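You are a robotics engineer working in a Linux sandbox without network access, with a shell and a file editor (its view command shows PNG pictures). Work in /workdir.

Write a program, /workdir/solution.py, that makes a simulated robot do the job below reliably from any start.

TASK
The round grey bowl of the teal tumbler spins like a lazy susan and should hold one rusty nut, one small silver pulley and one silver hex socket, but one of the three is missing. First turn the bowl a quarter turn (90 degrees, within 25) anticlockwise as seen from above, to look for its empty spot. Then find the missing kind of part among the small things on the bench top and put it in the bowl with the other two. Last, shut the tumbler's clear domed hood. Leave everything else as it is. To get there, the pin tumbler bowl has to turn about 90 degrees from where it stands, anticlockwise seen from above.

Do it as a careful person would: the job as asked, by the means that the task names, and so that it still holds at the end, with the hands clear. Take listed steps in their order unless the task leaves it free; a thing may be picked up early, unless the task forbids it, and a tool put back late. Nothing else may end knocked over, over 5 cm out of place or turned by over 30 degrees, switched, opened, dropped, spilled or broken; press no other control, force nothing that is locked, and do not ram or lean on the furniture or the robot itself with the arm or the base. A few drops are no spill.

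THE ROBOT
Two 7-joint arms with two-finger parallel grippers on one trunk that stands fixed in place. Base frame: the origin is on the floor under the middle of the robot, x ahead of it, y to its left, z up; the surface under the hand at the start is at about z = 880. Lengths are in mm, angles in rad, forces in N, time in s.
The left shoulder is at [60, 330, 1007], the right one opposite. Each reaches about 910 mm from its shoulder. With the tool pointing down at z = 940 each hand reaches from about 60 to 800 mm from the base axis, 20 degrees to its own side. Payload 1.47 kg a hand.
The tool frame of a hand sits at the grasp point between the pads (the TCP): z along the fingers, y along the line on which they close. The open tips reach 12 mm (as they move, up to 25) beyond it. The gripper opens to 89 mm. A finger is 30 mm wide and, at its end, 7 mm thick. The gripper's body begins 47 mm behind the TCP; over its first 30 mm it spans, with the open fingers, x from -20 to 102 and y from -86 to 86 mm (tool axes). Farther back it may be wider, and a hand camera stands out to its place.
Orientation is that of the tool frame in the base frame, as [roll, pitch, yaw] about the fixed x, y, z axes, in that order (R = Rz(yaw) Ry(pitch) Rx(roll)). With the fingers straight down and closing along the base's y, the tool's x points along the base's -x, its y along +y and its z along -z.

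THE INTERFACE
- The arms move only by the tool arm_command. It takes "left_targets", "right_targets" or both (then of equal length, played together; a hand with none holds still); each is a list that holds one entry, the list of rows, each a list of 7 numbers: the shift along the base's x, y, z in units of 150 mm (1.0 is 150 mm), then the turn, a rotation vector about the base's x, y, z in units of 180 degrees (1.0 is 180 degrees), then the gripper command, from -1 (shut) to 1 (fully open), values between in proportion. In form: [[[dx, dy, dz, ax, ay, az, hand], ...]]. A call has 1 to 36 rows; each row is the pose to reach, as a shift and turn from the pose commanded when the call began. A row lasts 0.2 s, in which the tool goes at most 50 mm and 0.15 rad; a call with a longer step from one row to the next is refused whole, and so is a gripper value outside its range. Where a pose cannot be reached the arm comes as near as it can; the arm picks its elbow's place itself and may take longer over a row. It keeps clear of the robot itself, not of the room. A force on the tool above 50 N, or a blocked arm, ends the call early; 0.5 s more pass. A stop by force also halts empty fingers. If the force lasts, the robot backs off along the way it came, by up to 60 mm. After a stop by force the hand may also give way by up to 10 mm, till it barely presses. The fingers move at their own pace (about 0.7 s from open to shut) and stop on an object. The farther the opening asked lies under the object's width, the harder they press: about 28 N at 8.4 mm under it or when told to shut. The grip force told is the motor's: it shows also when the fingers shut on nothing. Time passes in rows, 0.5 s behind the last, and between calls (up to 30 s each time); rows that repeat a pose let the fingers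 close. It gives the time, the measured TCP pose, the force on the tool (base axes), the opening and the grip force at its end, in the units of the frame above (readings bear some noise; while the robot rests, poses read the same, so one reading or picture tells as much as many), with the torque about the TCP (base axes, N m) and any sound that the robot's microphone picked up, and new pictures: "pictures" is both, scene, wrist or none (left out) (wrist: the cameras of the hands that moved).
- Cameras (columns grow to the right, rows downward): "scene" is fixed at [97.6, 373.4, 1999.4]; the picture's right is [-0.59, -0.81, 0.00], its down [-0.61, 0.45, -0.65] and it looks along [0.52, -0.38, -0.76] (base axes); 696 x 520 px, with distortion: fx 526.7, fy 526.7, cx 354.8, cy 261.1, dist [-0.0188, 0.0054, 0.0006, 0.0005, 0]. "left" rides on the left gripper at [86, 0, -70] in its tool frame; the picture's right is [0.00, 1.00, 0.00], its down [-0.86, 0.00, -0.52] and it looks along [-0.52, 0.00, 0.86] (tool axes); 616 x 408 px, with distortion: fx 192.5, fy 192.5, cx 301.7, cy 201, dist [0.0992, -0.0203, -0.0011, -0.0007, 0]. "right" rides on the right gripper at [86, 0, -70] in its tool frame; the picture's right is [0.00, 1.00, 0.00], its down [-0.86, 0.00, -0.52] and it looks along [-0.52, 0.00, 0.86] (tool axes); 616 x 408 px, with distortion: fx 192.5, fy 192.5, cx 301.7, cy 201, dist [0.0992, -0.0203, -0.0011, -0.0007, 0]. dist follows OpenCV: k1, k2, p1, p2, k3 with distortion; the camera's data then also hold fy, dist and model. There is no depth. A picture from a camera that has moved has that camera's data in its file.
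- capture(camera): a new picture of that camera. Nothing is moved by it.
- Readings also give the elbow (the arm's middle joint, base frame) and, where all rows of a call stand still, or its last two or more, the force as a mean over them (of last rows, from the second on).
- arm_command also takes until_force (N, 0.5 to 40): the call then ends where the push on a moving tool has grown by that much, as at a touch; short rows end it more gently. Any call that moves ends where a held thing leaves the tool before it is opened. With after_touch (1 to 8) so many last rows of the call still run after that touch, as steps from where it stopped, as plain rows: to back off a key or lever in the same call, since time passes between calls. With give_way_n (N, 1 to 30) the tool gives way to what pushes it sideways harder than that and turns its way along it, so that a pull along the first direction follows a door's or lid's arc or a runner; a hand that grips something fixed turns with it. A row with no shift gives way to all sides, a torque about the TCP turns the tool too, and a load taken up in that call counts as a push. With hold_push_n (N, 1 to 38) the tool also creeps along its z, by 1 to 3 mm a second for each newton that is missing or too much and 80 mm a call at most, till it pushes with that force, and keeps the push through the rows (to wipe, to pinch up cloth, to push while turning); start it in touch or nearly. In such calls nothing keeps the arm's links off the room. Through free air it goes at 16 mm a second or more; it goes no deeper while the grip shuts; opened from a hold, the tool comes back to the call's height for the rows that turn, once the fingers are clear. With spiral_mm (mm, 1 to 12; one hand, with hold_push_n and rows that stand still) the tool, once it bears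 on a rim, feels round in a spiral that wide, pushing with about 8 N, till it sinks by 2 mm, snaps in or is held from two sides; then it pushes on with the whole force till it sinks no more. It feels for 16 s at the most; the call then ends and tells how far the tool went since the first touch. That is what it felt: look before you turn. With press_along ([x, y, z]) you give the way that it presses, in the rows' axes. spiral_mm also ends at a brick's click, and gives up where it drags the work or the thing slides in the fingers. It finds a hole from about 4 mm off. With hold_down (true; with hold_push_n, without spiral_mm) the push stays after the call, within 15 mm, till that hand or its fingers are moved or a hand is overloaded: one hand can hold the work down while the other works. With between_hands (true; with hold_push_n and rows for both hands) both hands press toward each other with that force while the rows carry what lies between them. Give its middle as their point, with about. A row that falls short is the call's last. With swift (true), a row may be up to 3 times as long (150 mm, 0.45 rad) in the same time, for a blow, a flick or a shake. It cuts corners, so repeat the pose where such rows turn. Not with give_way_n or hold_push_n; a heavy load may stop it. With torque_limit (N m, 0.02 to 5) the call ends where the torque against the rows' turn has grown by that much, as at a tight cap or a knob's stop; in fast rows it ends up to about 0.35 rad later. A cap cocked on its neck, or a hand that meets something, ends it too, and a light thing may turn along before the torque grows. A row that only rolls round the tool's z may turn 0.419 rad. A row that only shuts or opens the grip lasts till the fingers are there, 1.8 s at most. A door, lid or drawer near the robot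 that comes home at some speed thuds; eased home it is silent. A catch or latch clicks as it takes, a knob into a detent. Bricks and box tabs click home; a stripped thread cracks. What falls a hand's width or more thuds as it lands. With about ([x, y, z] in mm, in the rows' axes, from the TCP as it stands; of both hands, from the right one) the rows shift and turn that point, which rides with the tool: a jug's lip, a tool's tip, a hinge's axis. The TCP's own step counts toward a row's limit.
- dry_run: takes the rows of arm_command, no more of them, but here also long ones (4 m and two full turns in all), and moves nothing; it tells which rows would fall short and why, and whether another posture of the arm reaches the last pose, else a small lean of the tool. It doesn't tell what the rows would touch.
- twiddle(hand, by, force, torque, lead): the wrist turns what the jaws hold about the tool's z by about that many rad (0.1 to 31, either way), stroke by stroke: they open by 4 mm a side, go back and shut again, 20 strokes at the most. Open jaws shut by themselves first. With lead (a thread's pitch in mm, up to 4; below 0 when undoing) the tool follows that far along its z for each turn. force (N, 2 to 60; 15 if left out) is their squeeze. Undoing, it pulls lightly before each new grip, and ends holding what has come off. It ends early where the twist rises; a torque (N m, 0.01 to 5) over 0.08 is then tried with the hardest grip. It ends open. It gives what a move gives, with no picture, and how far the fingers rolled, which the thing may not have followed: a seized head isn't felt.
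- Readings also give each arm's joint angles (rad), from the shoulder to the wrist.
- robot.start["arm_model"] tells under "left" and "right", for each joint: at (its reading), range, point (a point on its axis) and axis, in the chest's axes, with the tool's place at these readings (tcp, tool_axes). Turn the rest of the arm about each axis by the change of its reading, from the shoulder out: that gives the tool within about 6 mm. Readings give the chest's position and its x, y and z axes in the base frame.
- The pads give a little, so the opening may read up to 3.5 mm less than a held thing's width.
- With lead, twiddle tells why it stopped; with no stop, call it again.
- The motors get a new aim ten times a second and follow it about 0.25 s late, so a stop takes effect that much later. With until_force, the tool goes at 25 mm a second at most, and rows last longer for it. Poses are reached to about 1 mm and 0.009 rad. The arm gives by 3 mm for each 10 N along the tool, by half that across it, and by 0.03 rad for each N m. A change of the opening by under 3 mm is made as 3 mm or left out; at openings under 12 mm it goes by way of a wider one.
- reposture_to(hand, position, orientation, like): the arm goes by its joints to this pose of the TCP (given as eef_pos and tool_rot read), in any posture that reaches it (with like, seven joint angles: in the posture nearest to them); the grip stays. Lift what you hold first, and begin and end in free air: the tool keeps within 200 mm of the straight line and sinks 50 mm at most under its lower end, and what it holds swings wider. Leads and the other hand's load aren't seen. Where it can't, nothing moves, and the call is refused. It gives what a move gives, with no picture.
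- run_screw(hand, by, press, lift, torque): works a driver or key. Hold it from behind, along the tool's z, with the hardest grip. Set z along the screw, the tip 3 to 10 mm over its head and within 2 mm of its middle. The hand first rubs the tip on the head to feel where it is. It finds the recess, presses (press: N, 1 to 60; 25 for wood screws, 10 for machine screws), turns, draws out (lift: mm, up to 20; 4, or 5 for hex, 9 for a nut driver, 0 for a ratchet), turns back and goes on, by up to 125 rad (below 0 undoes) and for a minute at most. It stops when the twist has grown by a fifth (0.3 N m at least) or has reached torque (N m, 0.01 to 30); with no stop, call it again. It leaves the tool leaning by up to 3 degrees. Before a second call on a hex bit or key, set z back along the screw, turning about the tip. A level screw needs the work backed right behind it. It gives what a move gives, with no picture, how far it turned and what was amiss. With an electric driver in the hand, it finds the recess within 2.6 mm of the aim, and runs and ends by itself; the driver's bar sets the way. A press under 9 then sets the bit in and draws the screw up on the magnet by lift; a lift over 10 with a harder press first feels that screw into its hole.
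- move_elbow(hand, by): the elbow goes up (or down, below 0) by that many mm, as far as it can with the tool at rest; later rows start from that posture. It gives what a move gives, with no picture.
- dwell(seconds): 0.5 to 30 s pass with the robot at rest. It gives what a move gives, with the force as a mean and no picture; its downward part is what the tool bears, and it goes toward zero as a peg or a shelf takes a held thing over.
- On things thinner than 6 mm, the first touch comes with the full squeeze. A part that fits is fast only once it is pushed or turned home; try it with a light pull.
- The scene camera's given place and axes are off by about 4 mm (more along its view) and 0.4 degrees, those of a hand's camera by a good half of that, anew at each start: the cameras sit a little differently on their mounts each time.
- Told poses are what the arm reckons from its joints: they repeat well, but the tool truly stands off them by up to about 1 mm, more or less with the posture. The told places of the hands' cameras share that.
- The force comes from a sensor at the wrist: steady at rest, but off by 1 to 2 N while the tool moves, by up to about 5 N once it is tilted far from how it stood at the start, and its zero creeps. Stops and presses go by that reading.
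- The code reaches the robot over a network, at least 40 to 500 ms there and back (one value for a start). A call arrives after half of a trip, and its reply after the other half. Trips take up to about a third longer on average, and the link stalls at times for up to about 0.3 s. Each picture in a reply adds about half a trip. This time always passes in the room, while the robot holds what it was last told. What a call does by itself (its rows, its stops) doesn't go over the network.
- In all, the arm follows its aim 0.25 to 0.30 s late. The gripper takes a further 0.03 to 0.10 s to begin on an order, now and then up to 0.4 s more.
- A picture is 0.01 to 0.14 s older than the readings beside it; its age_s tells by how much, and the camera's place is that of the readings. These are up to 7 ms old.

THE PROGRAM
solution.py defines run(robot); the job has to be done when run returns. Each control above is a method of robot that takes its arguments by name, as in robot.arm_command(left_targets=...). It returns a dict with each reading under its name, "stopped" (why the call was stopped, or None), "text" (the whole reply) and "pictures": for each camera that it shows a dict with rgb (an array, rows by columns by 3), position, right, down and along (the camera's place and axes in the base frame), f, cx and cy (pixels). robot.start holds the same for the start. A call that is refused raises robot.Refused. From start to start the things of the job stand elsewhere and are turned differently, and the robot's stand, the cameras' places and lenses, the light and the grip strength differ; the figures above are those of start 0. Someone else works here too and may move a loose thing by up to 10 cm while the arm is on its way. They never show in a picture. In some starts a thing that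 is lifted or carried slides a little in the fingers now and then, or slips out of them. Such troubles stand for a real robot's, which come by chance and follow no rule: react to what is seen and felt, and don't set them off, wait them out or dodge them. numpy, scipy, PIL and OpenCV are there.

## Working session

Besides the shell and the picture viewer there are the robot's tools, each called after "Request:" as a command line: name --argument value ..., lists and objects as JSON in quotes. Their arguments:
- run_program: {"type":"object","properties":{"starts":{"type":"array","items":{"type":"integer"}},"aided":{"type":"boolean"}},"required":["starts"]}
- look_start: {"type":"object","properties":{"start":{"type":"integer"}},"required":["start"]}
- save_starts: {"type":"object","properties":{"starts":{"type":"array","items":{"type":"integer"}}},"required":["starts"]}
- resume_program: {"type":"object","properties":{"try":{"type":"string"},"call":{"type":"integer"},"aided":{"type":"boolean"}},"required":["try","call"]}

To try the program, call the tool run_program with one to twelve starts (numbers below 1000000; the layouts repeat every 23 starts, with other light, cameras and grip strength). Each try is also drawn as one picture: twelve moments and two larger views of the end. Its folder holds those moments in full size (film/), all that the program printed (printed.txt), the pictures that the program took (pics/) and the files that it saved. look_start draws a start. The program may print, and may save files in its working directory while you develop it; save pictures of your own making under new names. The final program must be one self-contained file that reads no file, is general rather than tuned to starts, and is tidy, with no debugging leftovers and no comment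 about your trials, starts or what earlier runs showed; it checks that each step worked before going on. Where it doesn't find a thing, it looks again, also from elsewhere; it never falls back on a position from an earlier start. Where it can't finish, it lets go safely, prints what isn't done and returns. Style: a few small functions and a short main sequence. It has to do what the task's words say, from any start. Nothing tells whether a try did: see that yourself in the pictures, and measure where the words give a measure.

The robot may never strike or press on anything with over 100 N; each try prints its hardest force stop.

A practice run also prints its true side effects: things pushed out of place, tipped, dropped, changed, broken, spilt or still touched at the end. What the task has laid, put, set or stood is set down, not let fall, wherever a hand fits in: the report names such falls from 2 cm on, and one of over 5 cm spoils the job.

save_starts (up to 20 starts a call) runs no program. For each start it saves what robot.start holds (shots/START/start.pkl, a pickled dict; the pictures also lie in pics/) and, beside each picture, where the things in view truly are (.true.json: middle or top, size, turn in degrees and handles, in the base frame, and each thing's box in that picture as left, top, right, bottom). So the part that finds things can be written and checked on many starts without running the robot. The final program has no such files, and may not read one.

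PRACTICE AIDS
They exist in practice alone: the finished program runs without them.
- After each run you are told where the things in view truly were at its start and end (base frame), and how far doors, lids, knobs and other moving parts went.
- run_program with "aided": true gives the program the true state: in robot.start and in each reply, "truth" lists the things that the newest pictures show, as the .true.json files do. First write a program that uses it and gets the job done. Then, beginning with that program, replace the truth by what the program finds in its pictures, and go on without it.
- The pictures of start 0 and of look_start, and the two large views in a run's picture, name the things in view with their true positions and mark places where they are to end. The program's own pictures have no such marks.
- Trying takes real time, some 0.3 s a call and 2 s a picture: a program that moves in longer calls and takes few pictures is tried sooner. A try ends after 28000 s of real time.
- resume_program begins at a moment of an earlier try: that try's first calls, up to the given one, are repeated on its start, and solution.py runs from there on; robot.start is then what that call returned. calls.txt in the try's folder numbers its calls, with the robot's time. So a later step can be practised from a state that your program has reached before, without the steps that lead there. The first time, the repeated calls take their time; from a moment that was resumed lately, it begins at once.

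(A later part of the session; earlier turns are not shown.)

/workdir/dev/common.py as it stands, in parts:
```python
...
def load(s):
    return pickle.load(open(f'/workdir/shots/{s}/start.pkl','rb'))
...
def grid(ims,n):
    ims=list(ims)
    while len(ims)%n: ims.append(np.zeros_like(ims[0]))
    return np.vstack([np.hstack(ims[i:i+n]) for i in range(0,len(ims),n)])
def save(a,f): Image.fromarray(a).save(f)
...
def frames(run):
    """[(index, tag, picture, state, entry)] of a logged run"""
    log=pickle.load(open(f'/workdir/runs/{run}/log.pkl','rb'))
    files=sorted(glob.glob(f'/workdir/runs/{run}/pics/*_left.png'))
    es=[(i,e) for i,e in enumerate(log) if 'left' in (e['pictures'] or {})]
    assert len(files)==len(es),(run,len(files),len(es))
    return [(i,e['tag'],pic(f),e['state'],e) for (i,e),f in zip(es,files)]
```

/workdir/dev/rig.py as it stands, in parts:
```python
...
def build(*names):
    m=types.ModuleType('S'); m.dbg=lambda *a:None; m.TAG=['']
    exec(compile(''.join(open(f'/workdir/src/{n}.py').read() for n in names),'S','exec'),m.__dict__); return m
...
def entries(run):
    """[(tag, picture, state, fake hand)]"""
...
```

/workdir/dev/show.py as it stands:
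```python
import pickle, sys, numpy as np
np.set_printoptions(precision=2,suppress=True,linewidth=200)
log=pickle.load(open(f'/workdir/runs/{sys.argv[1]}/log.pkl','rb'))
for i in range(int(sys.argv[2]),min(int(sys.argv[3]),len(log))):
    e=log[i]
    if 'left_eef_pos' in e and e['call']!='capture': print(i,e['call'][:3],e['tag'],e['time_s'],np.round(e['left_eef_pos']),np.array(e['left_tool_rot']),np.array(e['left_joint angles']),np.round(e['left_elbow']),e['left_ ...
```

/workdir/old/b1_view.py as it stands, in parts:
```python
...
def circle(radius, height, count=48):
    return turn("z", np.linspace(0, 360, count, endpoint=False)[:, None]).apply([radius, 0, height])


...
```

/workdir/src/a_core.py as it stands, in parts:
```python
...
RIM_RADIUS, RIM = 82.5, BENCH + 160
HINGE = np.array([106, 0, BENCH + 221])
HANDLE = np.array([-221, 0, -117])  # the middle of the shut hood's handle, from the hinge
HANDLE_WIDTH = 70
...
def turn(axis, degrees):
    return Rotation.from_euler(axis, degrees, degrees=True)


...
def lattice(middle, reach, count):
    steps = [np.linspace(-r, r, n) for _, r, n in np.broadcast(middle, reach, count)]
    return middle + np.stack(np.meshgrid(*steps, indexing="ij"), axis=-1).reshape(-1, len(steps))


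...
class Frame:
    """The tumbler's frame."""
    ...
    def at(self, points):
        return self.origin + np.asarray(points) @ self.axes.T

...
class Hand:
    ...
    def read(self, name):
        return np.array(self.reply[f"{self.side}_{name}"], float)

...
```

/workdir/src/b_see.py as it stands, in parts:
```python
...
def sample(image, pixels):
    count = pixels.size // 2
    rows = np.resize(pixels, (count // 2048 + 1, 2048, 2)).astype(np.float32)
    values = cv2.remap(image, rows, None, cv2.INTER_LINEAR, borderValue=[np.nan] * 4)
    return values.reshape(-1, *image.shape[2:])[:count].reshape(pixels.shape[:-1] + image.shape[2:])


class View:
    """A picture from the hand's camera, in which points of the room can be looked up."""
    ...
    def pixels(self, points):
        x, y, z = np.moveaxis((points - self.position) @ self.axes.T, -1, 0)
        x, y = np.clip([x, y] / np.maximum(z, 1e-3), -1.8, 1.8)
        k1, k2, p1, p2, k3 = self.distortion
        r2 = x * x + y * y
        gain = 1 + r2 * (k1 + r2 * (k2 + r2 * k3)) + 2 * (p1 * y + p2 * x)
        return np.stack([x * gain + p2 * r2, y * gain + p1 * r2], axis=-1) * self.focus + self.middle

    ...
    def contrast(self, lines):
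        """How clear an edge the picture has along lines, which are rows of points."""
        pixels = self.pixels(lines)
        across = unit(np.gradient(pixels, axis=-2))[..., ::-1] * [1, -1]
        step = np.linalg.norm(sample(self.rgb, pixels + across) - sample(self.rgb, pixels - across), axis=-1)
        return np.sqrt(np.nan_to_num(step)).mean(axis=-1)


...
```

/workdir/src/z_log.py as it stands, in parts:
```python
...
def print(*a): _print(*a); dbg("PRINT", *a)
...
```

```bash
cd /workdir && for s in 104 108; do echo == $s; sed -n '/^hood/,$p' runs/012_start$s/notes.txt | cut -c1-170; done; python dev/show.py 012_start104 208 222;  python dev/show.py 012_start108 219 230; grep -h -E "^(hood|rough|left)" runs/012*/notes.txt | tr '\n' ';'
```

```text
== 104
hood 111.0 7.5 5.8
   [ 214 stopped: stopped in row 10 (left hand): the force on the tool changed [2.5, 0.8, 0.8] ]
tab 88.9 [2.5 0.8 0.8] [ 0.1  0.1  0.4  1.5 -1.9  0.5  1.9]
hood 108.5 9.1 5.7
tab 69.4 [0.8 0.3 0.1] [ 0.1  0.2  0.3  1.4 -1.8  0.5  1.8]
swung 69.4 [ 1.1 -0.5  1. ] [ 0.2 -0.1  0.4  2.2 -2.7  1.4  2.7]
hood 70.5 11.5 5.6
tab 69.8 [ 0.4 -0.7  0.8] [ 0.5 -0.2  0.1  1.7 -0.6  0.8  0.8]
swung 69.8 [1.4 1.2 0.7] [ 0.3 -0.4  0.4  2.4 -2.   0.7  2.4]
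hood 35.5 8.4 4.2
tab 69.8 [ 1.  -2.7  0.5] [ 0.6 -0.3  0.   2.  -0.5  0.8  0.8]
swung 69.8 [ 0.5 -3.1  1. ] [ 0.3 -0.2  0.3  2.4 -1.9  0.6  2.2]
   [ 257 stopped: stopped in row 17 (left hand): the force on the tool changed [0.5, -2.4, 1.0] ]
home True [-1.9 -0.6  3.9] [ 0.5 -2.4  1. ]
hood 1.0 7.1 5.1
== 108
hood 109.5 7.9 5.5
   [ 225 stopped: stopped in row 9 (left hand): the force on the tool changed  [1.1, -1.4, -2.8] ]
tab 88.8 [ 1.1 -1.4 -2.8] [ 0.6 -0.1 -0.2  1.8 -2.   0.4  1.9]
hood 109.5 8.3 5.7
tab 69.9 [-0.7 -0.9  0.3] [ 0.3 -0.  -0.   1.7 -2.   0.4  1.9]
swung 69.9 [-0.3 -1.5  0.2] [ 0.4 -0.3  0.2  2.5 -2.7  1.4  2.7]
hood 74.0 12.8 6.2
tab 69.9 [-0.1 -1.4 -1.6] [ 0.7 -0.4 -0.1  1.9 -0.7  0.8  0.9]
swung 69.9 [ 0.7 -1.1 -2. ] [ 0.5 -0.6  0.2  2.7 -2.1  0.8  2.4]
hood 37.5 7.9 4.2
tab 69.9 [ 0.  -0.5 -1. ] [ 0.8 -0.5 -0.2  2.2 -0.6  0.9  0.9]
swung 69.9 [ 0.1  1.9 -1.6] [ 0.4 -0.4  0.2  2.7 -2.   0.6  2.3]
   [ 271 stopped: stopped in row 18 (left hand): the force on the tool changed [1.2, -0.8, -1.0] ]
home True [-0.   0.2  1. ] [ 1.2 -0.8 -1. ]
hood 1.5 6.2 5.4
208 arm hood 366.2 [ 407.   80. 1320.] [-3.13 -1.3  -0.  ] [ 0.55 -0.68  0.27  2.18 -0.98  0.83  1.24] [ -71.  395. 1266.] 88.9 [2.0, 0.5, 0.2] 
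209 rep hood 367.6 [ 407.   81. 1320.] [ 3.14 -1.31  0.  ] [ 0.49 -0.7   0.3   2.19 -0.94  0.79  1.21] [ -81.  387. 1263.] 88.9 [2.2, 1.1, -0.2] 
210 arm hood2 368.7 [ 407.   81. 1320.] [ 3.14 -1.31  0.01] [ 0.49 -0.7   0.3   2.19 -0.94  0.79  1.21] [ -81.  387. 1263.] 88.9 [2.1, 0.9, 0.0] 
211 dwe hood2 370.1 [ 407.   81. 1320.] [ 3.14 -1.31  0.01] [ 0.49 -0.7   0.3   2.19 -0.94  0.79  1.21] [ -81.  387. 1263.] 88.9 [2.1, 0.9, 0.0] 
213 arm hood2 373.0 [ 672.   81. 1347.] [-0.01 -1.48 -3.13] [ 0.1   0.02  0.36  1.63 -1.91  0.49  1.9 ] [ 112.  306. 1299.] 88.9 [3.0, 1.1, -0.4] 
214 arm hood2 375.8 [ 707.   81. 1350.] [ 0.01 -1.48  3.13] [ 0.1   0.14  0.35  1.49 -1.91  0.48  1.85] [ 147.  303. 1290.] 88.9 [2.5, 0.8, 0.8] stopped in row 10 (left hand): the force on the tool changed by as muc
215 arm hood2 376.9 [ 707.   81. 1350.] [ 0.03 -1.48  3.12] [ 0.11  0.14  0.35  1.49 -1.91  0.48  1.86] [ 147.  303. 1290.] 88.9 [3.1, 0.7, 2.0] 
216 arm hood2 378.5 [ 627.   80. 1343.] [-0.01 -1.48 -3.13] [ 0.12 -0.13  0.36  1.79 -1.89  0.5   1.94] [  69.  310. 1304.] 88.9 [3.1, 0.7, 0.0] 
217 arm hood 382.1 [ 417.  -21. 1100.] [-3.14 -1.05 -0.01] [ 0.41 -0.35  0.56  2.29 -1.04  0.77  1.65] [  -5.  328. 1298.] 88.9 [1.5, 0.8, 0.8] 
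218 dwe hood 383.5 [ 417.  -21. 1100.] [-3.14 -1.05 -0.01] [ 0.41 -0.35  0.56  2.29 -1.04  0.77  1.65] [  -5.  328. 1297.] 88.9 [1.3, 0.6, 1.0] 
220 arm hood 386.4 [ 407.   79. 1320.] [-3.14 -1.3  -0.01] [ 0.5  -0.7   0.29  2.19 -0.94  0.79  1.21] [ -79.  388. 1264.] 88.9 [1.8, 0.1, -0.4] 
221 rep hood 388.3 [ 407.   80. 1320.] [-3.14 -1.3  -0.01] [ 0.49 -0.7   0.29  2.19 -0.94  0.79  1.21] [ -80.  388. 1263.] 88.9 [2.0, 0.4, 0.4] 
219 rep hood 317.7 [ 353.  130. 1320.] [ 3.12 -1.31  0.01] [ 0.68 -0.93  0.2   2.33 -0.93  0.91  1.15] [-105.  449. 1224.] 88.8 [0.8, -1.1, -2.3] 
220 arm hood2 318.6 [ 353.  130. 1319.] [ 3.12 -1.31  0.01] [ 0.68 -0.93  0.2   2.33 -0.93  0.91  1.15] [-105.  449. 1224.] 88.8 [0.9, -1.6, -2.1] 
221 mov hood2 319.7 [ 353.  130. 1320.] [ 3.12 -1.31  0.01] [ 0.86 -0.9   0.13  2.31 -1.05  1.03  1.22] [ -74.  474. 1230.] 88.8 [0.7, -1.2, -2.2] 
222 dwe hood2 320.9 [ 353.  130. 1319.] [ 3.12 -1.3   0.01] [ 0.85 -0.9   0.13  2.31 -1.05  1.03  1.22] [ -74.  474. 1230.] 88.8 [0.9, -1.4, -2.4] 
224 arm hood2 323.2 [ 616.  130. 1347.] [ 0.05 -1.5   3.1 ] [ 0.61 -0.23 -0.17  1.88 -1.94  0.47  1.91] [  52.  347. 1304.] 88.8 [1.4, -1.3, -2.3] 
225 arm hood2 325.7 [ 649.  129. 1350.] [ 0.02 -1.49  3.12] [ 0.59 -0.12 -0.2   1.76 -1.97  0.42  1.94] [  79.  330. 1304.] 88.8 [1.1, -1.4, -2.8] stopped in row 9 (left hand): the force on the tool changed by as much
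226 arm hood2 326.5 [ 649.  129. 1350.] [ 0.02 -1.49  3.12] [ 0.59 -0.12 -0.2   1.76 -1.97  0.42  1.94] [  79.  330. 1304.] 88.8 [0.9, -1.5, -2.5] 
227 arm hood2 327.8 [ 570.  129. 1342.] [ 0.01 -1.49  3.12] [ 0.61 -0.37 -0.11  2.03 -1.93  0.53  1.89] [  16.  368. 1299.] 88.8 [1.0, -1.6, -2.6] 
228 arm hood 331.1 [ 362.   30. 1100.] [-3.14 -1.04 -0.01] [ 0.87 -0.56  0.23  2.49 -1.05  0.92  1.66] [ -21.  407. 1283.] 88.8 [0.6, -0.9, -1.8] 
229 dwe hood 332.2 [ 362.   30. 1100.] [-3.14 -1.04 -0.01] [ 0.87 -0.56  0.23  2.49 -1.05  0.92  1.66] [ -21.  407. 1283.] 88.8 [0.7, -0.9, -2.0] 
rough [652.3  86.    0. ] 0.0 shift [ 1.8 -2.5 -0.2];left 90.0;left 42.191067;left -2.0852737;hood 111.0 7.5 5.8;hood 108.5 9.1 5.7;hood 70.5 11.5 5.6;hood 35.5 8.4 4.2;hood 1.0 7.1 5.1;rough [612.5 126.    0. ] 0.0 shift [-0.8 -3.   1.8];left 90.0;left 42.812836;left -0.7739639;hood 110.5 9.1 6.2;hood 73.5 13.1 6.0;hood 37.5 8.6 4.6;hood 1.5 6.8 5.4;rough [596.6 126.    0. ] 0.0 shift [-0.2 -6.2  1.2];left 90.0;left 44.56211;left 0.15171814;hood 109.5 7.9 5.5;hood 109.5 8.3 5.7;hood 74.0 12.8 6.2;hood 37.5 7.9 4.2;hood 1.5 6.2 5.4;rough [604.5 126.    0. ] 0.0 shift [-3.2 -3.  -2.5];left 90.0;left 42.79692;left -0.19809723;hood 110.0 8.1 5.7;hood 74.0 13.5 6.1;hood 37.5 8.6 4.4;hood 1.5 6.4 5.0;rough [652.3  38.    0. ] 0.0 shift [ 1.2 -2.5 -3.8];left 90.0;left 43.962444;left -0.86724854;hood 111.0 8.1 5.3;hood 74.0 12.4 5.6;hood 37.0 8.3 4.2;hood 3.0 5.6 5.0;rough [612.5 134.    0. ] 0.0 shift [-0.5 -0.2 -3.2];left 90.0;left 43.625957;left -1.7656403;hood 111.0 8.1 5.4;hood 74.0 12.4 5.4;hood 37.5 7.9 4.4;hood 1.5 7.0 4.7;rough [604.5  78.    0. ] 0.0 shift [ 0.2 -3.5 -2.2];left 90.0;left 47.16938;left -2.5832672;hood 109.0 9.1 6.3;hood 74.0 14.7 6.4;hood 38.0 8.7 5.5;hood 0.5 7.7 5.5;rough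 [700.  86.   0.] 0.0 shift [ 0.5 -3.8  1.2];left 90.0;left 42.821056;left -0.9533615;hood 111.0 8.2 5.7;hood 73.5 12.7 5.9;hood 36.5 8.8 4.3;hood 1.0 7.3 5.3;
```

```bash
cd /workdir && cat > dev/slips.py <<'E'
import sys,glob,pickle,numpy as np
np.set_printoptions(precision=0,suppress=True,linewidth=200)
for f in sorted(sum([glob.glob(f'/workdir/runs/{a}*/log.pkl') for a in sys.argv[1:]],[])):
    log=[e for e in pickle.load(open(f,'rb')) if 'left_eef_pos' in e]
    t0=None
    for a,e in zip(log,log[1:]):
        w=e['left_grip_width']
        if t0 is None and 20<w<38 and e['left_grasp_force']>10: t0=e['time_s']; F=e['left_grasp_force']; p0=np.array(e['left_eef_pos'])
        elif t0 is not None and 'left the tool' in (e['stopped'] or ''):
            print(f.split('/')[3],'SLIP after %.1f'%(e['time_s']-t0),'F',F,p0,np.array(a['left_eef_pos']),np.array(e['left_eef_pos']),'w',w); t0=None
        elif t0 is not None and e['left_grasp_force']<10:
            print(f.split('/')[3],'ok %.1f'%(e['time_s']-t0),'F',F); t0=None
E
python dev/slips.py 009 012
```

```text
009_start28 ok 21.4 F 28.3
009_start31 ok 20.4 F 27.3
009_start32 ok 12.7 F 28.3
009_start32 ok 18.4 F 28.3
009_start34 ok 17.4 F 27.9
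009_start38 ok 11.9 F 28.1
009_start38 ok 18.7 F 28.1
009_start43 ok 14.7 F 28.1
009_start43 ok 19.3 F 28.0
009_start45 ok 11.9 F 27.9
009_start45 SLIP after 4.7 F 28.3 [442. -99. 917.] [442. -99. 966.] [ 455.  -25. 1043.] w 0.0
009_start45 ok 22.0 F 27.6
009_start45 ok 19.0 F 28.2
012_start104 ok 11.8 F 27.5
012_start104 ok 15.7 F 27.8
012_start107 SLIP after 4.1 F 27.8 [530. -57. 914.] [530. -58. 964.] [427.  17. 964.] w 0.0
012_start107 ok 17.4 F 27.6
012_start108 ok 11.4 F 28.4
012_start108 SLIP after 4.1 F 28.0 [398.  43. 916.] [398.  43. 966.] [ 411.  124. 1090.] w 0.0
012_start108 ok 16.6 F 28.1
012_start111 ok 16.2 F 25.7
012_start114 ok 12.1 F 27.5
012_start114 ok 14.8 F 27.6
012_start115 ok 11.4 F 27.9
012_start115 SLIP after 1.7 F 27.9 [390. -41. 916.] [390. -41. 916.] [390. -42. 967.] w 0.0
012_start115 SLIP after 4.1 F 27.7 [361. -57. 910.] [361. -56. 961.] [ 395.   61. 1048.] w 0.0
012_start115 SLIP after 4.6 F 27.8 [408.  56. 910.] [408.  57. 961.] [ 412.   99. 1040.] w 0.0
012_start115 SLIP after 1.6 F 28.2 [466. 109. 915.] [466. 109. 915.] [465. 110. 964.] w 0.0
012_start115 ok 10.1 F 27.8
012_start115 ok 14.1 F 28.4
012_start120 ok 16.9 F 27.5
012_start135 ok 12.4 F 28.3
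012_start135 ok 15.4 F 28.1
```

```bash
cd /workdir && cat > /tmp/h.py <<'E'
import sys; sys.path.insert(0,'/workdir/dev')
from common import *
ims=[]
for s in (114,108,135):
    fr=frames(f'012_start{s}')
    for f in fr[-2:]: ims.append(f[2]['rgb'])
save(grid([ims[0],ims[2],ims[4],ims[1],ims[3],ims[5]],3),'/tmp/m.png')
E
python /tmp/h.py
```

```text
(no output)
```

View /tmp/m.png

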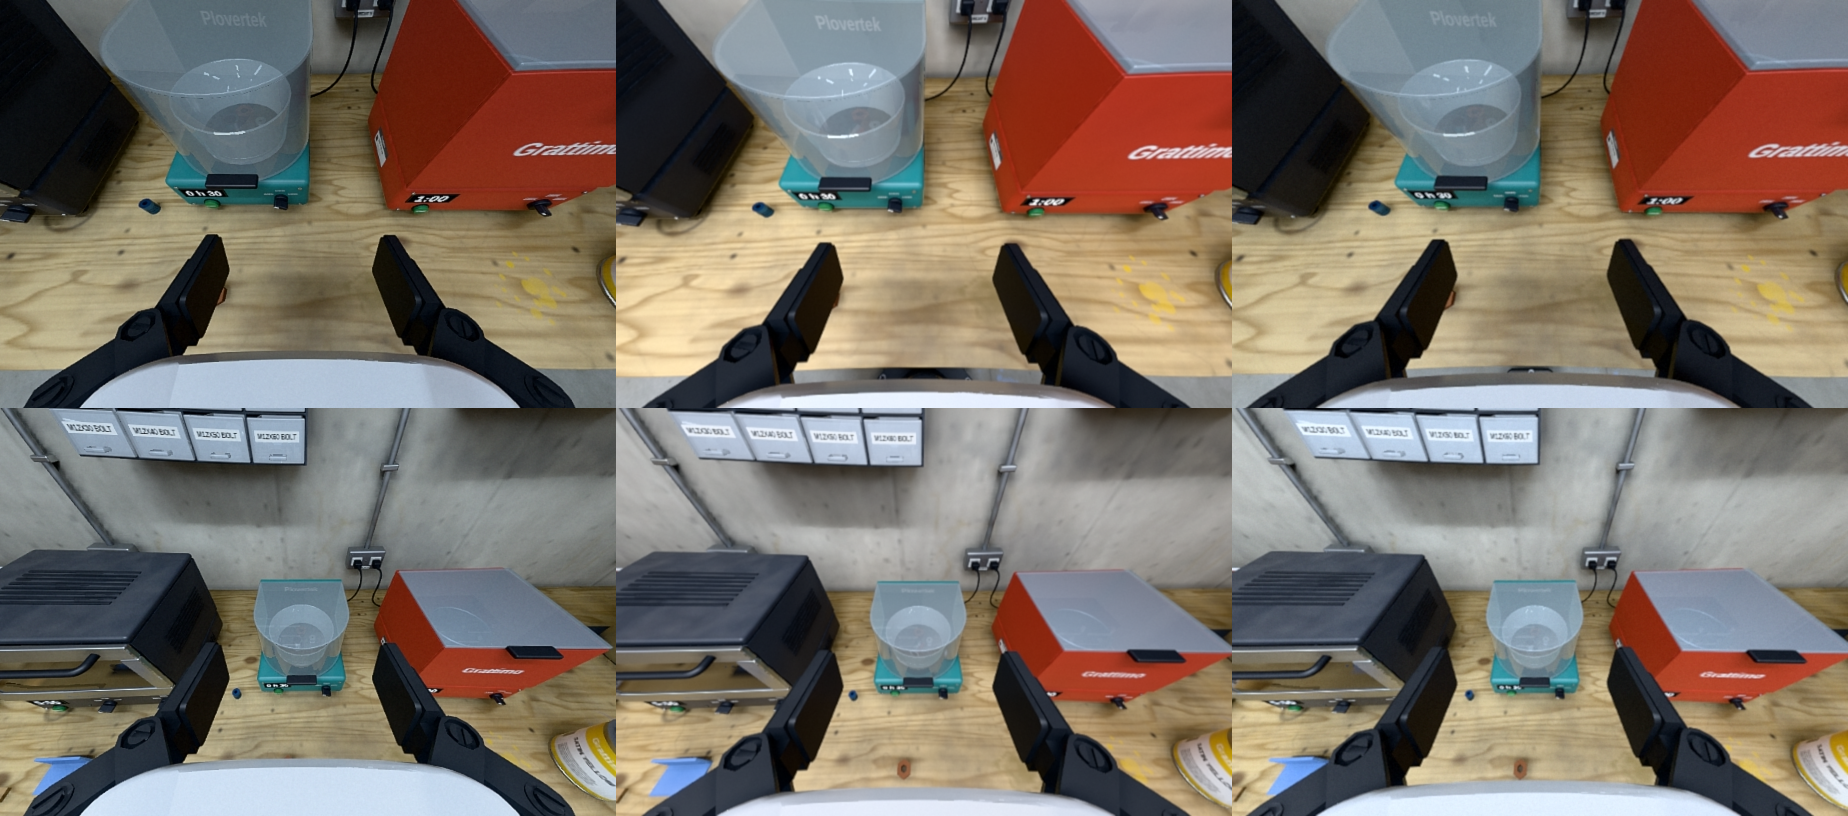

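```bash
cd /workdir && cat >> dev/rig.py <<'E'
import re
def ucal(S,run):
    """[(tag, view)] and the last tumbler frame of an unaided logged run"""
    N=open(f'/workdir/runs/{run}/notes.txt').read()
    sh=np.array(re.search(r'shift \[(.*?)\]',N).group(1).split(),float)
    m=re.findall(r'^bowl \[(.*?)\] (\S+)',N,re.M)[-1]
    T=S.Frame(*np.array(m[0].split(),float),float(m[1])); out=[]
    for t,p,st,h in entries(run):
        h.camera_shift=sh; out.append((t,S.View(p,h)))
    return out,T
E
cat > dev/t_hood4.py <<'E'
import sys; sys.path.insert(0,'/workdir/dev')
from rig import *
S=build('a_core','b_see','c_plan')
from types import SimpleNamespace
def edges2(view,tumbler,angles,shift,mode):
    section = S.lattice(S.HANDLE + [0, shift, 0], [10.5, 0, 2.5], [2, 1, 2])
    corners = tumbler.at(S.HINGE + section @ S.turn("y", angles[:, None]).as_matrix().transpose(0, 2, 1))
    rows, each = view.pixels(corners)[..., 1], np.arange(len(angles))
    top, bottom = corners[each, rows.argmin(axis=1)], corners[each, rows.argmax(axis=1)]
    half = tumbler.axes[:, 1] * S.HANDLE_WIDTH / 2
    outline = [top - half, top + half, bottom + half, bottom - half]
    sides = [view.contrast(np.linspace(outline[i - 1], outline[i], 10, axis=1)[:, 1:-1]) for i in range(4)]
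    base=np.where(np.min(sides, axis=0) > 0, np.prod(sides, axis=0) ** 0.25, np.nan)
    if mode==0: return base
    mid=(top+bottom)/2
    face=S.sample(view.rgb,view.pixels(np.linspace(mid-0.8*half,mid+0.8*half,10,axis=1))).max(axis=-1).mean(axis=1)
    if mode==1: return base/np.sqrt(face+20)*8
    if mode==2: return base/(face+20)*64
for run in sorted(r for r in os.listdir('runs') if r[:3] in sys.argv[1:]):
    V,T=ucal(S,run)
    for (t1,a),(t2,b) in zip(V,V[1:]):
        if t1=='hood' and t2=='hood2':
            angles=np.arange(-1,111.1,0.5); o=[]
            for mode in (0,1,2):
                sc=[[edges2(v,T,angles,sh,mode) for v in (a,b)] for sh in np.linspace(-4.5,4.5,7)]
                sc=np.ma.masked_invalid(sc).mean(axis=1).filled(0).max(axis=0); k=np.argmax(sc)
                far=abs(angles-angles[k])>8
                o.append(f'{angles[k]:6.1f} {sc[k]:5.1f} {sc[far].max():4.1f}@{angles[far][sc[far].argmax()]:5.1f}')
            print(run,' | '.join(o))
E
python dev/t_hood4.py 011 012
```

```text
011_start100  111.0   8.3  5.7@ 42.0 |  111.0   5.8  4.8@ 46.5 |   46.5   4.3  4.1@111.0
011_start100   74.0  12.4  5.5@ 42.0 |   74.0  16.8  5.0@ 46.5 |   74.0  22.8  4.6@ 46.5
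011_start100   37.0   8.0  4.5@ 64.0 |   37.5   7.0  2.6@ 65.5 |   37.5   6.4  1.8@ 66.0
011_start100    1.0   7.3  5.0@ 14.0 |    1.0   7.4  4.3@ 14.0 |    1.0   7.5  3.8@ 14.0
012_start104  111.0   7.5  5.8@ 46.5 |  111.0   5.1  4.9@ 46.5 |   46.5   4.1  3.5@111.0
012_start104  108.5   9.2  5.7@ 46.5 |  108.5   6.6  4.9@ 46.5 |  108.5   4.7  4.1@ 46.5
012_start104   70.5  11.5  5.6@ 46.5 |   70.5  15.9  5.0@ 46.5 |   70.5  21.9  4.6@ 46.5
012_start104   35.5   8.5  4.2@ 26.0 |   35.5   7.5  2.8@ 26.5 |   35.5   6.6  1.9@ 26.5
012_start104    1.5   7.1  5.1@ 14.0 |    1.5   6.8  4.2@ 14.0 |    1.5   6.5  3.5@ 14.0
012_start107  110.5   9.1  6.2@ 42.0 |  110.5   6.2  5.0@ 46.5 |  110.5   4.3  4.2@ 46.5
012_start107   73.5  13.1  6.1@ 42.0 |   73.5  17.2  5.3@ 46.0 |   73.5  22.7  4.7@ 46.0
012_start107   37.5   8.5  4.7@ 64.0 |   37.5   7.2  2.7@ 65.5 |   38.0   6.9  1.8@ 65.5
012_start107    1.5   6.7  5.4@ 14.5 |    1.5   6.5  4.4@ 14.5 |    1.5   6.3  3.9@ 10.5
012_start108  109.5   8.0  5.6@ 46.5 |  109.5   5.6  4.8@ 46.5 |   46.5   4.1  3.9@109.5
012_start108  109.5   8.3  5.7@ 46.5 |  109.5   5.7  4.8@ 46.5 |   47.0   4.0  3.9@109.5
012_start108   74.0  12.9  6.2@ 46.5 |   74.0  16.1  5.3@ 46.5 |   74.0  20.0  4.5@ 46.5
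012_start108   37.5   8.0  4.2@ 64.0 |   37.0   6.6  2.4@ 14.5 |   37.0   5.8  1.6@ 26.5
012_start108    1.5   6.3  5.4@ 14.5 |    1.5   5.6  4.2@ 14.5 |    2.5   5.1  3.4@ 14.5
012_start111  110.5   8.2  5.7@ 46.5 |  110.5   5.9  5.1@ 46.5 |   46.0   4.6  4.3@110.5
012_start111   74.0  13.5  6.1@ 46.5 |   74.0  18.2  5.4@ 46.5 |   74.0  24.5  4.9@ 46.5
012_start111   37.5   8.6  4.4@ 64.0 |   37.5   7.5  3.0@ 65.5 |   38.5   6.9  2.1@ 65.5
012_start111    1.0   6.5  5.0@ 14.5 |    1.5   6.4  4.5@ 11.0 |    3.0   6.4  4.1@ 11.5
012_start114  111.0   8.1  5.2@ 42.5 |  111.0   6.3  5.0@ 46.0 |   46.0   4.9  4.9@111.0
012_start114   74.0  12.3  5.6@ 46.5 |   74.0  18.8  5.7@ 46.5 |   74.0  28.6  5.8@ 46.5
012_start114   37.0   8.4  4.2@ 65.5 |   37.0   7.7  3.2@ 65.5 |   38.0   7.6  2.5@ 65.5
012_start114    3.0   5.6  5.0@ 14.5 |    3.0   5.8  4.3@ 14.5 |    3.0   5.9  3.9@ 11.5
012_start115  111.0   8.1  5.4@ 46.0 |  111.0   6.2  5.0@ 46.0 |  111.0   4.7  4.6@ 46.0
012_start115   74.0  12.3  5.4@ 46.0 |   74.0  16.5  5.3@ 46.0 |   74.0  22.2  5.1@ 46.0
012_start115   37.5   7.9  4.4@ 64.0 |   37.5   7.7  2.9@ 65.0 |   38.5   7.7  1.9@ 30.0
012_start115    1.5   7.1  4.7@ 14.5 |    1.5   7.8  4.6@ 10.0 |    1.5   8.7  4.7@ 10.0
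012_start120  109.0   9.1  6.2@ 46.0 |  109.0   6.1  5.3@ 46.0 |   46.0   4.6  4.1@109.0
012_start120   74.0  14.7  6.4@ 46.0 |   74.0  18.3  5.4@ 46.5 |   74.0  22.7  4.6@ 46.5
012_start120   38.0   8.6  5.5@ 64.5 |   38.5   7.1  3.0@ 64.5 |   38.5   6.6  1.8@ 30.0
012_start120    0.5   7.7  5.5@ 14.0 |    1.0   7.1  4.4@ 11.0 |    1.0   6.6  3.8@ 10.5
012_start135  111.0   8.1  5.6@ 46.5 |  111.0   5.6  4.7@ 46.5 |   46.5   4.0  3.8@111.0
012_start135   73.5  12.7  6.0@ 46.5 |   73.5  16.6  5.1@ 46.5 |   73.5  21.6  4.5@ 46.5
012_start135   36.5   8.9  4.3@ 65.5 |   37.0   7.5  2.9@ 65.5 |   37.0   6.6  2.0@ 65.5
012_start135    1.0   7.3  5.3@ 14.5 |    1.0   6.9  4.2@ 14.5 |    2.0   6.6  3.5@ 10.5
```

```bash
cd /workdir && cat > /tmp/h.py <<'E'
import sys; sys.path.insert(0,'/workdir/dev')
from rig import *
S=build('a_core','b_see','c_plan')
ims=[[],[]]
for s in (114,108,120,111):
    V,T=ucal(S,f'012_start{s}')
    for k,(t,v) in enumerate(V[-2:]):
        c=T.at(S.HINGE+S.lattice(S.HANDLE,[10.5,35,2.5],2)); px=v.pixels(c); m=px.mean(0); sc=5 if k==0 else 8
        M=np.array([[sc,0,200-sc*m[0]],[0,sc,110-sc*m[1]]])
        a=cv2.warpAffine(np.clip(v.rgb*1.4,0,255).astype(np.uint8),M,(400,220),flags=cv2.INTER_CUBIC)
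        for p in px: cv2.circle(a,tuple((M@[*p,1]).round().astype(int)),2,(255,0,0),-1)
        ims[k].append(a)
save(grid(ims[0]+ims[1],4),'/tmp/m.png')
E
python /tmp/h.py
```

```text
(no output)
```

View /tmp/m.png

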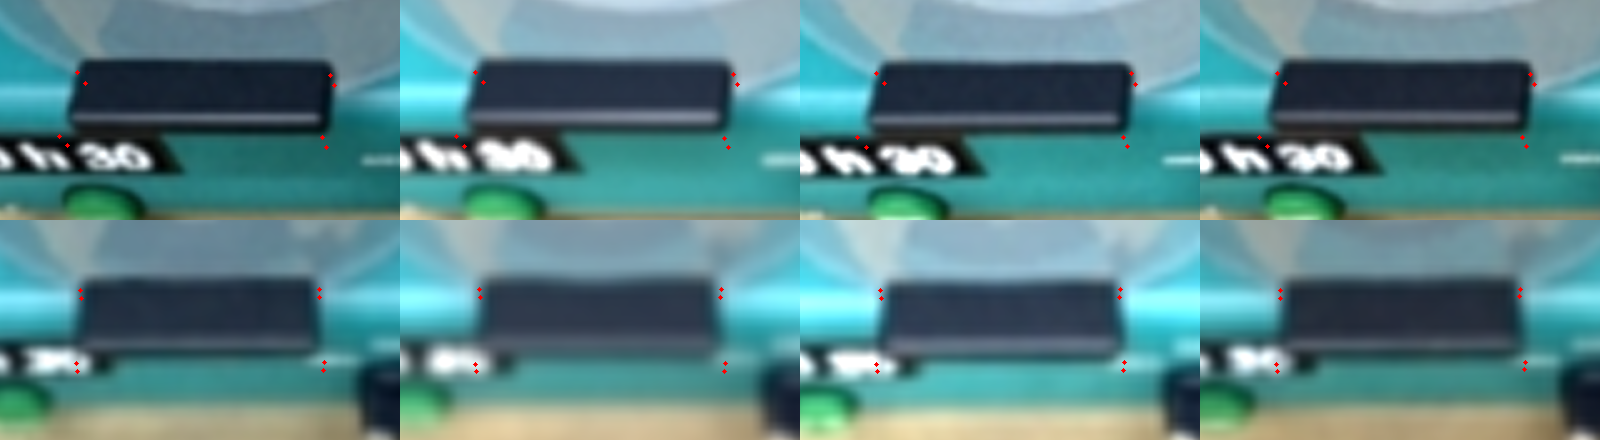

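```bash
cd /workdir && cat > dev/t_hood5.py <<'E'
import sys; sys.path.insert(0,'/workdir/dev')
from rig import *
from itertools import product
S=build('a_core','b_see','c_plan')
D=[]
for run in sorted(r for r in os.listdir('runs') if r[:3] in ('011','012') and r!='011_start112'):
    V,T=ucal(S,run); P=[(a,b) for (t1,a),(t2,b) in zip(V,V[1:]) if t1=='hood' and t2=='hood2']
    D.append((T,P[0],P[-1]))
def edges(view,tumbler,angles,H,size,hinge):
    section = S.lattice(H, size, [2, 1, 2])
    corners = tumbler.at(hinge + section @ S.turn("y", angles[:, None]).as_matrix().transpose(0, 2, 1))
    rows, each = view.pixels(corners)[..., 1], np.arange(len(angles))
    top, bottom = corners[each, rows.argmin(axis=1)], corners[each, rows.argmax(axis=1)]
    half = tumbler.axes[:, 1] * S.HANDLE_WIDTH / 2
    outline = [top - half, top + half, bottom + half, bottom - half]
    sides = [view.contrast(np.linspace(outline[i - 1], outline[i], 10, axis=1)[:, 1:-1]) for i in range(4)]
    return np.where(np.min(sides, axis=0) > 0, np.prod(sides, axis=0) ** 0.25, np.nan)
R=[]
for x,z,l,t in product((-221,-219,-217,-215),(-119,-117,-115,-113),(9,10.5),(2,3.5)):
    H=np.array([x,0,z]); sz=[l,0,t]
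    o=np.nanmean([[edges(v,T,np.array([110.]),H,sz,S.HINGE)[0] for v in a] for T,a,b in D]); c=np.nanmean([[edges(v,T,np.array([0.]),H,sz,S.HINGE)[0] for v in b] for T,a,b in D])
    R.append((o+c,o,c,x,z,l,t))
for r in sorted(R)[::-1][:10]: print(np.round(r,1))
print([np.round(r,1) for r in sorted(R,key=lambda r:-r[2])[:4]])
print([np.round(r,1) for r in sorted(R,key=lambda r:-r[1])[:4]])
E
python dev/t_hood5.py 2>&1 | grep -v Warn
```

```text
[  15.2    6.9    8.3 -221.  -113.    10.5    3.5]
[  15.1    7.1    7.9 -221.  -115.    10.5    3.5]
[  14.9    6.8    8.1 -221.  -113.    10.5    2. ]
[  14.6    7.     7.6 -221.  -115.    10.5    2. ]
[  14.2    5.7    8.5 -219.  -115.    10.5    3.5]
[  14.2    5.9    8.3 -219.  -117.    10.5    3.5]
[  14.1    7.3    6.8 -221.  -117.    10.5    3.5]
[  14.1    6.4    7.7 -221.  -113.     9.     3.5]
[  13.9    5.5    8.4 -219.  -115.    10.5    2. ]
[  13.8    6.6    7.2 -221.  -115.     9.     3.5]
[array([  14.2,    5.7,    8.5, -219. , -115. ,   10.5,    3.5]), array([  13.9,    5.5,    8.4, -219. , -115. ,   10.5,    2. ]), array([  12.6,    4.2,    8.3, -217. , -115. ,    9. ,    2. ]), array([  15.2,    6.9,    8.3, -221. , -113. ,   10.5,    3.5])]
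[array([  12.6,    7.4,    5.2, -221. , -119. ,   10.5,    2. ]), array([  12.8,    7.4,    5.4, -221. , -119. ,   10.5,    3.5]), array([  14.1,    7.3,    6.8, -221. , -117. ,   10.5,    3.5]), array([  13.7,    7.2,    6.4, -221. , -117. ,   10.5,    2. ])]
```

```bash
cd /workdir && cat >> dev/t_hood5.py <<'E'
print()
P=[]
for ang,k in ((0.,2),(110.,1)):
    best=[]
    for dx,dz in product(np.arange(-8,8.1,1.),repeat=2):
        hinge=S.HINGE+[dx,0,dz]
        best.append((np.nanmean([[edges(v,d[0],np.array([ang]),S.HANDLE,[10.5,0,3],hinge)[0] for v in d[k]] for d in D]),dx,dz))
    best.sort(reverse=True); print(ang,[np.round(b,1) for b in best[:6]])
    P.append(S.HINGE+[best[0][1],0,best[0][2]]+S.turn('y',ang).apply(S.HANDLE))
R=S.turn('y',110).as_matrix()[np.ix_([0,2],[0,2])]
h=np.linalg.solve(R-np.eye(2),P[1][[0,2]]-P[0][[0,2]]); print('handle',h,'hinge',P[0][[0,2]]-h)
E
python dev/t_hood5.py 2>&1 | tail -3
```

```text
0.0 [array([8.5, 2. , 2. ]), array([8.5, 1. , 3. ]), array([8.5, 2. , 1. ]), array([8.4, 1. , 2. ]), array([8.4, 3. , 1. ]), array([8.4, 2. , 3. ])]
110.0 [array([7.6, 1. , 1. ]), array([7.6, 0. , 1. ]), array([7.6, 4. , 0. ]), array([7.6, 5. , 0. ]), array([7.6, 6. , 0. ]), array([7.5, 2. , 1. ])]
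handle [-220.1 -116.9] hinge [ 107.1 1102.9]
```

```bash
cd /workdir && sed -i 's/^HINGE = np.array(\[106, 0, BENCH + 221\])/HINGE = np.array([107, 0, BENCH + 223])/; s/^HANDLE = np.array(\[-221, 0, -117\])/HANDLE = np.array([-220, 0, -117])/' src/a_core.py && sed -i 's/\[10.5, 0, 2.5\]/[10.5, 0, 3]/' src/b_see.py dev/t_hood4.py && sed -i 's/for mode in (0,1,2)/for mode in (0,)/' dev/t_hood4.py && python dev/t_hood4.py 011 012 | awk '{printf "%s%s", $0, (NR%2?"   ||  ":"\n")}'
```

```text
011_start100  110.5   8.4  5.6@ 46.0   ||  011_start100   73.5  12.3  5.4@ 46.0
011_start100   36.5   8.8  4.3@ 63.5   ||  011_start100   -0.5   7.9  4.9@  8.0
012_start104  111.0   8.4  5.8@ 46.0   ||  012_start104  107.5   9.0  5.6@ 46.0
012_start104   70.5  12.0  5.5@ 46.0   ||  012_start104   35.0   8.9  4.3@ 25.0
012_start104    0.0   8.0  4.8@  8.5   ||  012_start107  109.5   9.1  6.0@ 46.0
012_start107   73.0  12.5  6.1@ 45.5   ||  012_start107   36.5   9.1  4.5@ 64.5
012_start107    0.0   9.0  4.9@  9.0   ||  012_start108  109.0   7.7  5.5@ 46.0
012_start108  109.0   8.1  5.8@ 46.0   ||  012_start108   74.0  12.1  6.1@ 46.0
012_start108   37.0   8.4  4.2@ 63.5   ||  012_start108    0.0   8.7  4.8@ 14.0
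012_start111  109.5   8.1  5.7@ 45.5   ||  012_start111   73.5  13.8  6.1@ 45.5
012_start111   36.5   8.9  4.6@ 64.5   ||  012_start111    0.0   8.8  4.9@  8.5
012_start114  110.0   7.9  5.2@ 46.0   ||  012_start114   73.5  11.8  5.5@ 46.0
012_start114   36.0   8.9  4.1@ 64.5   ||  012_start114    0.0   8.3  4.9@  8.5
012_start115  110.0   8.1  5.4@ 45.5   ||  012_start115   73.5  12.3  5.3@ 45.5
012_start115   36.5   8.3  4.5@ 63.5   ||  012_start115    0.0   8.1  4.6@  8.5
012_start120  108.5   8.8  6.3@ 45.0   ||  012_start120   73.5  14.2  6.7@ 45.0
012_start120   37.0   9.2  5.7@ 64.0   ||  012_start120   -0.5   9.5  5.5@  8.0
012_start135  110.5   8.2  5.6@ 46.0   ||  012_start135   73.0  12.7  6.0@ 46.0
012_start135   36.0   8.7  4.0@ 25.0   ||  012_start135    0.0   8.5  4.8@  8.5
```

```bash
cd /workdir && cat dev/e_lay.py; python - <<'E'
import pickle
log=pickle.load(open('/workdir/runs/010_start24/log.pkl','rb'))
for k,t in log[-1]['state'].items(): print(k,t.get('centre'),t.get('size'))
E
```

```text
def run(robot):
    hand, idle = Hand(robot, "left"), Hand(robot, "right")
    idle.move(idle.shifted([-100, -250, 60]))
    hand.opening = 0
    hand.move((hand.pos, turn("z", 90) * hand.rot), (hand.pos, tool_axes(0, 0)))
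    TAG[0] = "first"; hand.look_from((np.array([330., 130, 1230]), tool_axes(0, 55)))
    tumbler = find_tumbler(hand, robot.start["pictures"])
    contents = look_in_bowl(hand, tumbler)
    rng = np.random.default_rng(int(robot.start["pictures"]["left"]["rgb"].sum()))
    for n in range(4):
        room, part = search_bench(hand, tumbler, SOCKET)
        try:
            grasp = pick(hand, room, part)
            if n < 3:
                spot = tumbler.at([(rng.uniform(-280, -190), rng.uniform(-330, 200), BENCH), (rng.uniform(-150, -60), -180, BENCH), (rng.uniform(-280, -190), rng.uniform(-330, 200), BENCH)][n])
                heading = rng.uniform(-60, 30) if n != 1 else 0
                tilt = 70 if part.lying is None and grasp.tilt < 30 else 10
                if n != 1 and part.lying is not None and rng.random() < 0.7: heading = rng.uniform(-90, 60)
                rot = tool_axes(heading, tilt)
                pos = spot + [0, 0, 14 + 10 * np.cos(np.radians(tilt)) + 15 * np.sin(np.radians(tilt))] - rot.apply([0, 0, 15])
                if tilt == 70: pos += [0, 0, 12]
                go_home(hand, room)
                hand.move(*route(hand, room, pos + 50 * UP, tumbler.at(HOME), rot)[::-1])
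                hand.move((pos, rot), step=5, until_force=3)
                hand.grip(40)
                hand.move(hand.shifted(50 * UP))
            else:
                put_in_bowl(hand, room, part, contents)
        except Failure as trouble:
            print("Trying again:", trouble)
            hand.move(hand.shifted(50 * UP), step=10)
        go_home(hand, room)
    look_in_bowl(hand, tumbler)
    shut_hood(hand, tumbler)
pin tumbler bowl [614.0, 130.0, 988.0] None
sixteen millimeter hex socket [451.0, 203.0, 893.0] [25.0, 25.0, 34.0]
pin tumbler bowl floor None [80.0, 80.0]
pin tumbler hood [602.0, 130.0, 1054.0] None
paint shaker lid [609.0, -250.0, 1124.0] None
settled yellow quart paint can [375.0, -450.0, 941.0] [108.0, 108.0, 122.0]
powder coat oven door [485.0, 570.0, 1068.0] None
paint shaker timer dial [491.0, -332.0, 924.0] None
powder coat oven timer dial [481.0, 448.0, 924.0] None
paint shaker cradle [614.0, -250.0, 998.0] None
lead screw coupler [508.0, 300.0, 892.0] [19.0, 19.0, 25.0]
pin tumbler start button [506.0, 190.0, 905.0] None
paint shaker start button [496.0, -170.0, 905.0] None
belt pulley [584.0, 130.0, 984.0] [18.0, 17.0, 16.0]
powder coat oven heat dial [481.0, 570.0, 924.0] None
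paint shaker [620.0, -250.0, 1000.0] [260.0, 240.0, 240.0]
frothy silicone cup [365.0, -730.0, 920.0] [80.0, 78.0, 80.0]
pin tumbler timer dial [501.0, 68.0, 924.0] None
pin tumbler [620.0, 130.0, 990.0] [220.0, 220.0, 220.0]
pin tumbler cord [818.0, -4.0, 936.0] None
powder coat oven [620.0, 570.0, 1022.0] [340.0, 260.0, 284.0]
pin tumbler plug [884.0, -68.0, 1040.0] [25.0, 22.0, 40.0]
paint shaker cord [818.0, -162.0, 942.0] None
size-twelve sixty millimeter bolt drawer [840.0, 173.0, 1356.0] None
size-twelve fifty millimeter bolt drawer [840.0, 278.0, 1356.0] None
paint shaker plug [884.0, -132.0, 1040.0] [25.0, 22.0, 40.0]
size-twelve twenty millimeter bolt drawer [840.0, 173.0, 1422.0] None
size-ten sixty millimeter bolt drawer [840.0, 278.0, 1422.0] None
size-twelve forty millimeter bolt drawer [840.0, 382.0, 1356.0] None
size-ten thirty millimeter bolt drawer [840.0, 173.0, 1488.0] None
size-ten twenty millimeter bolt drawer [840.0, 278.0, 1488.0] None
size-eight forty millimeter bolt drawer [840.0, 173.0, 1554.0] None
size-eight thirty millimeter bolt drawer [840.0, 278.0, 1554.0] None
size-ten fifty millimeter bolt drawer [840.0, 382.0, 1422.0] None
size-six fifty millimeter bolt drawer [840.0, 173.0, 1620.0] None
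size-eight sixty millimeter bolt drawer [840.0, 382.0, 1488.0] None
```

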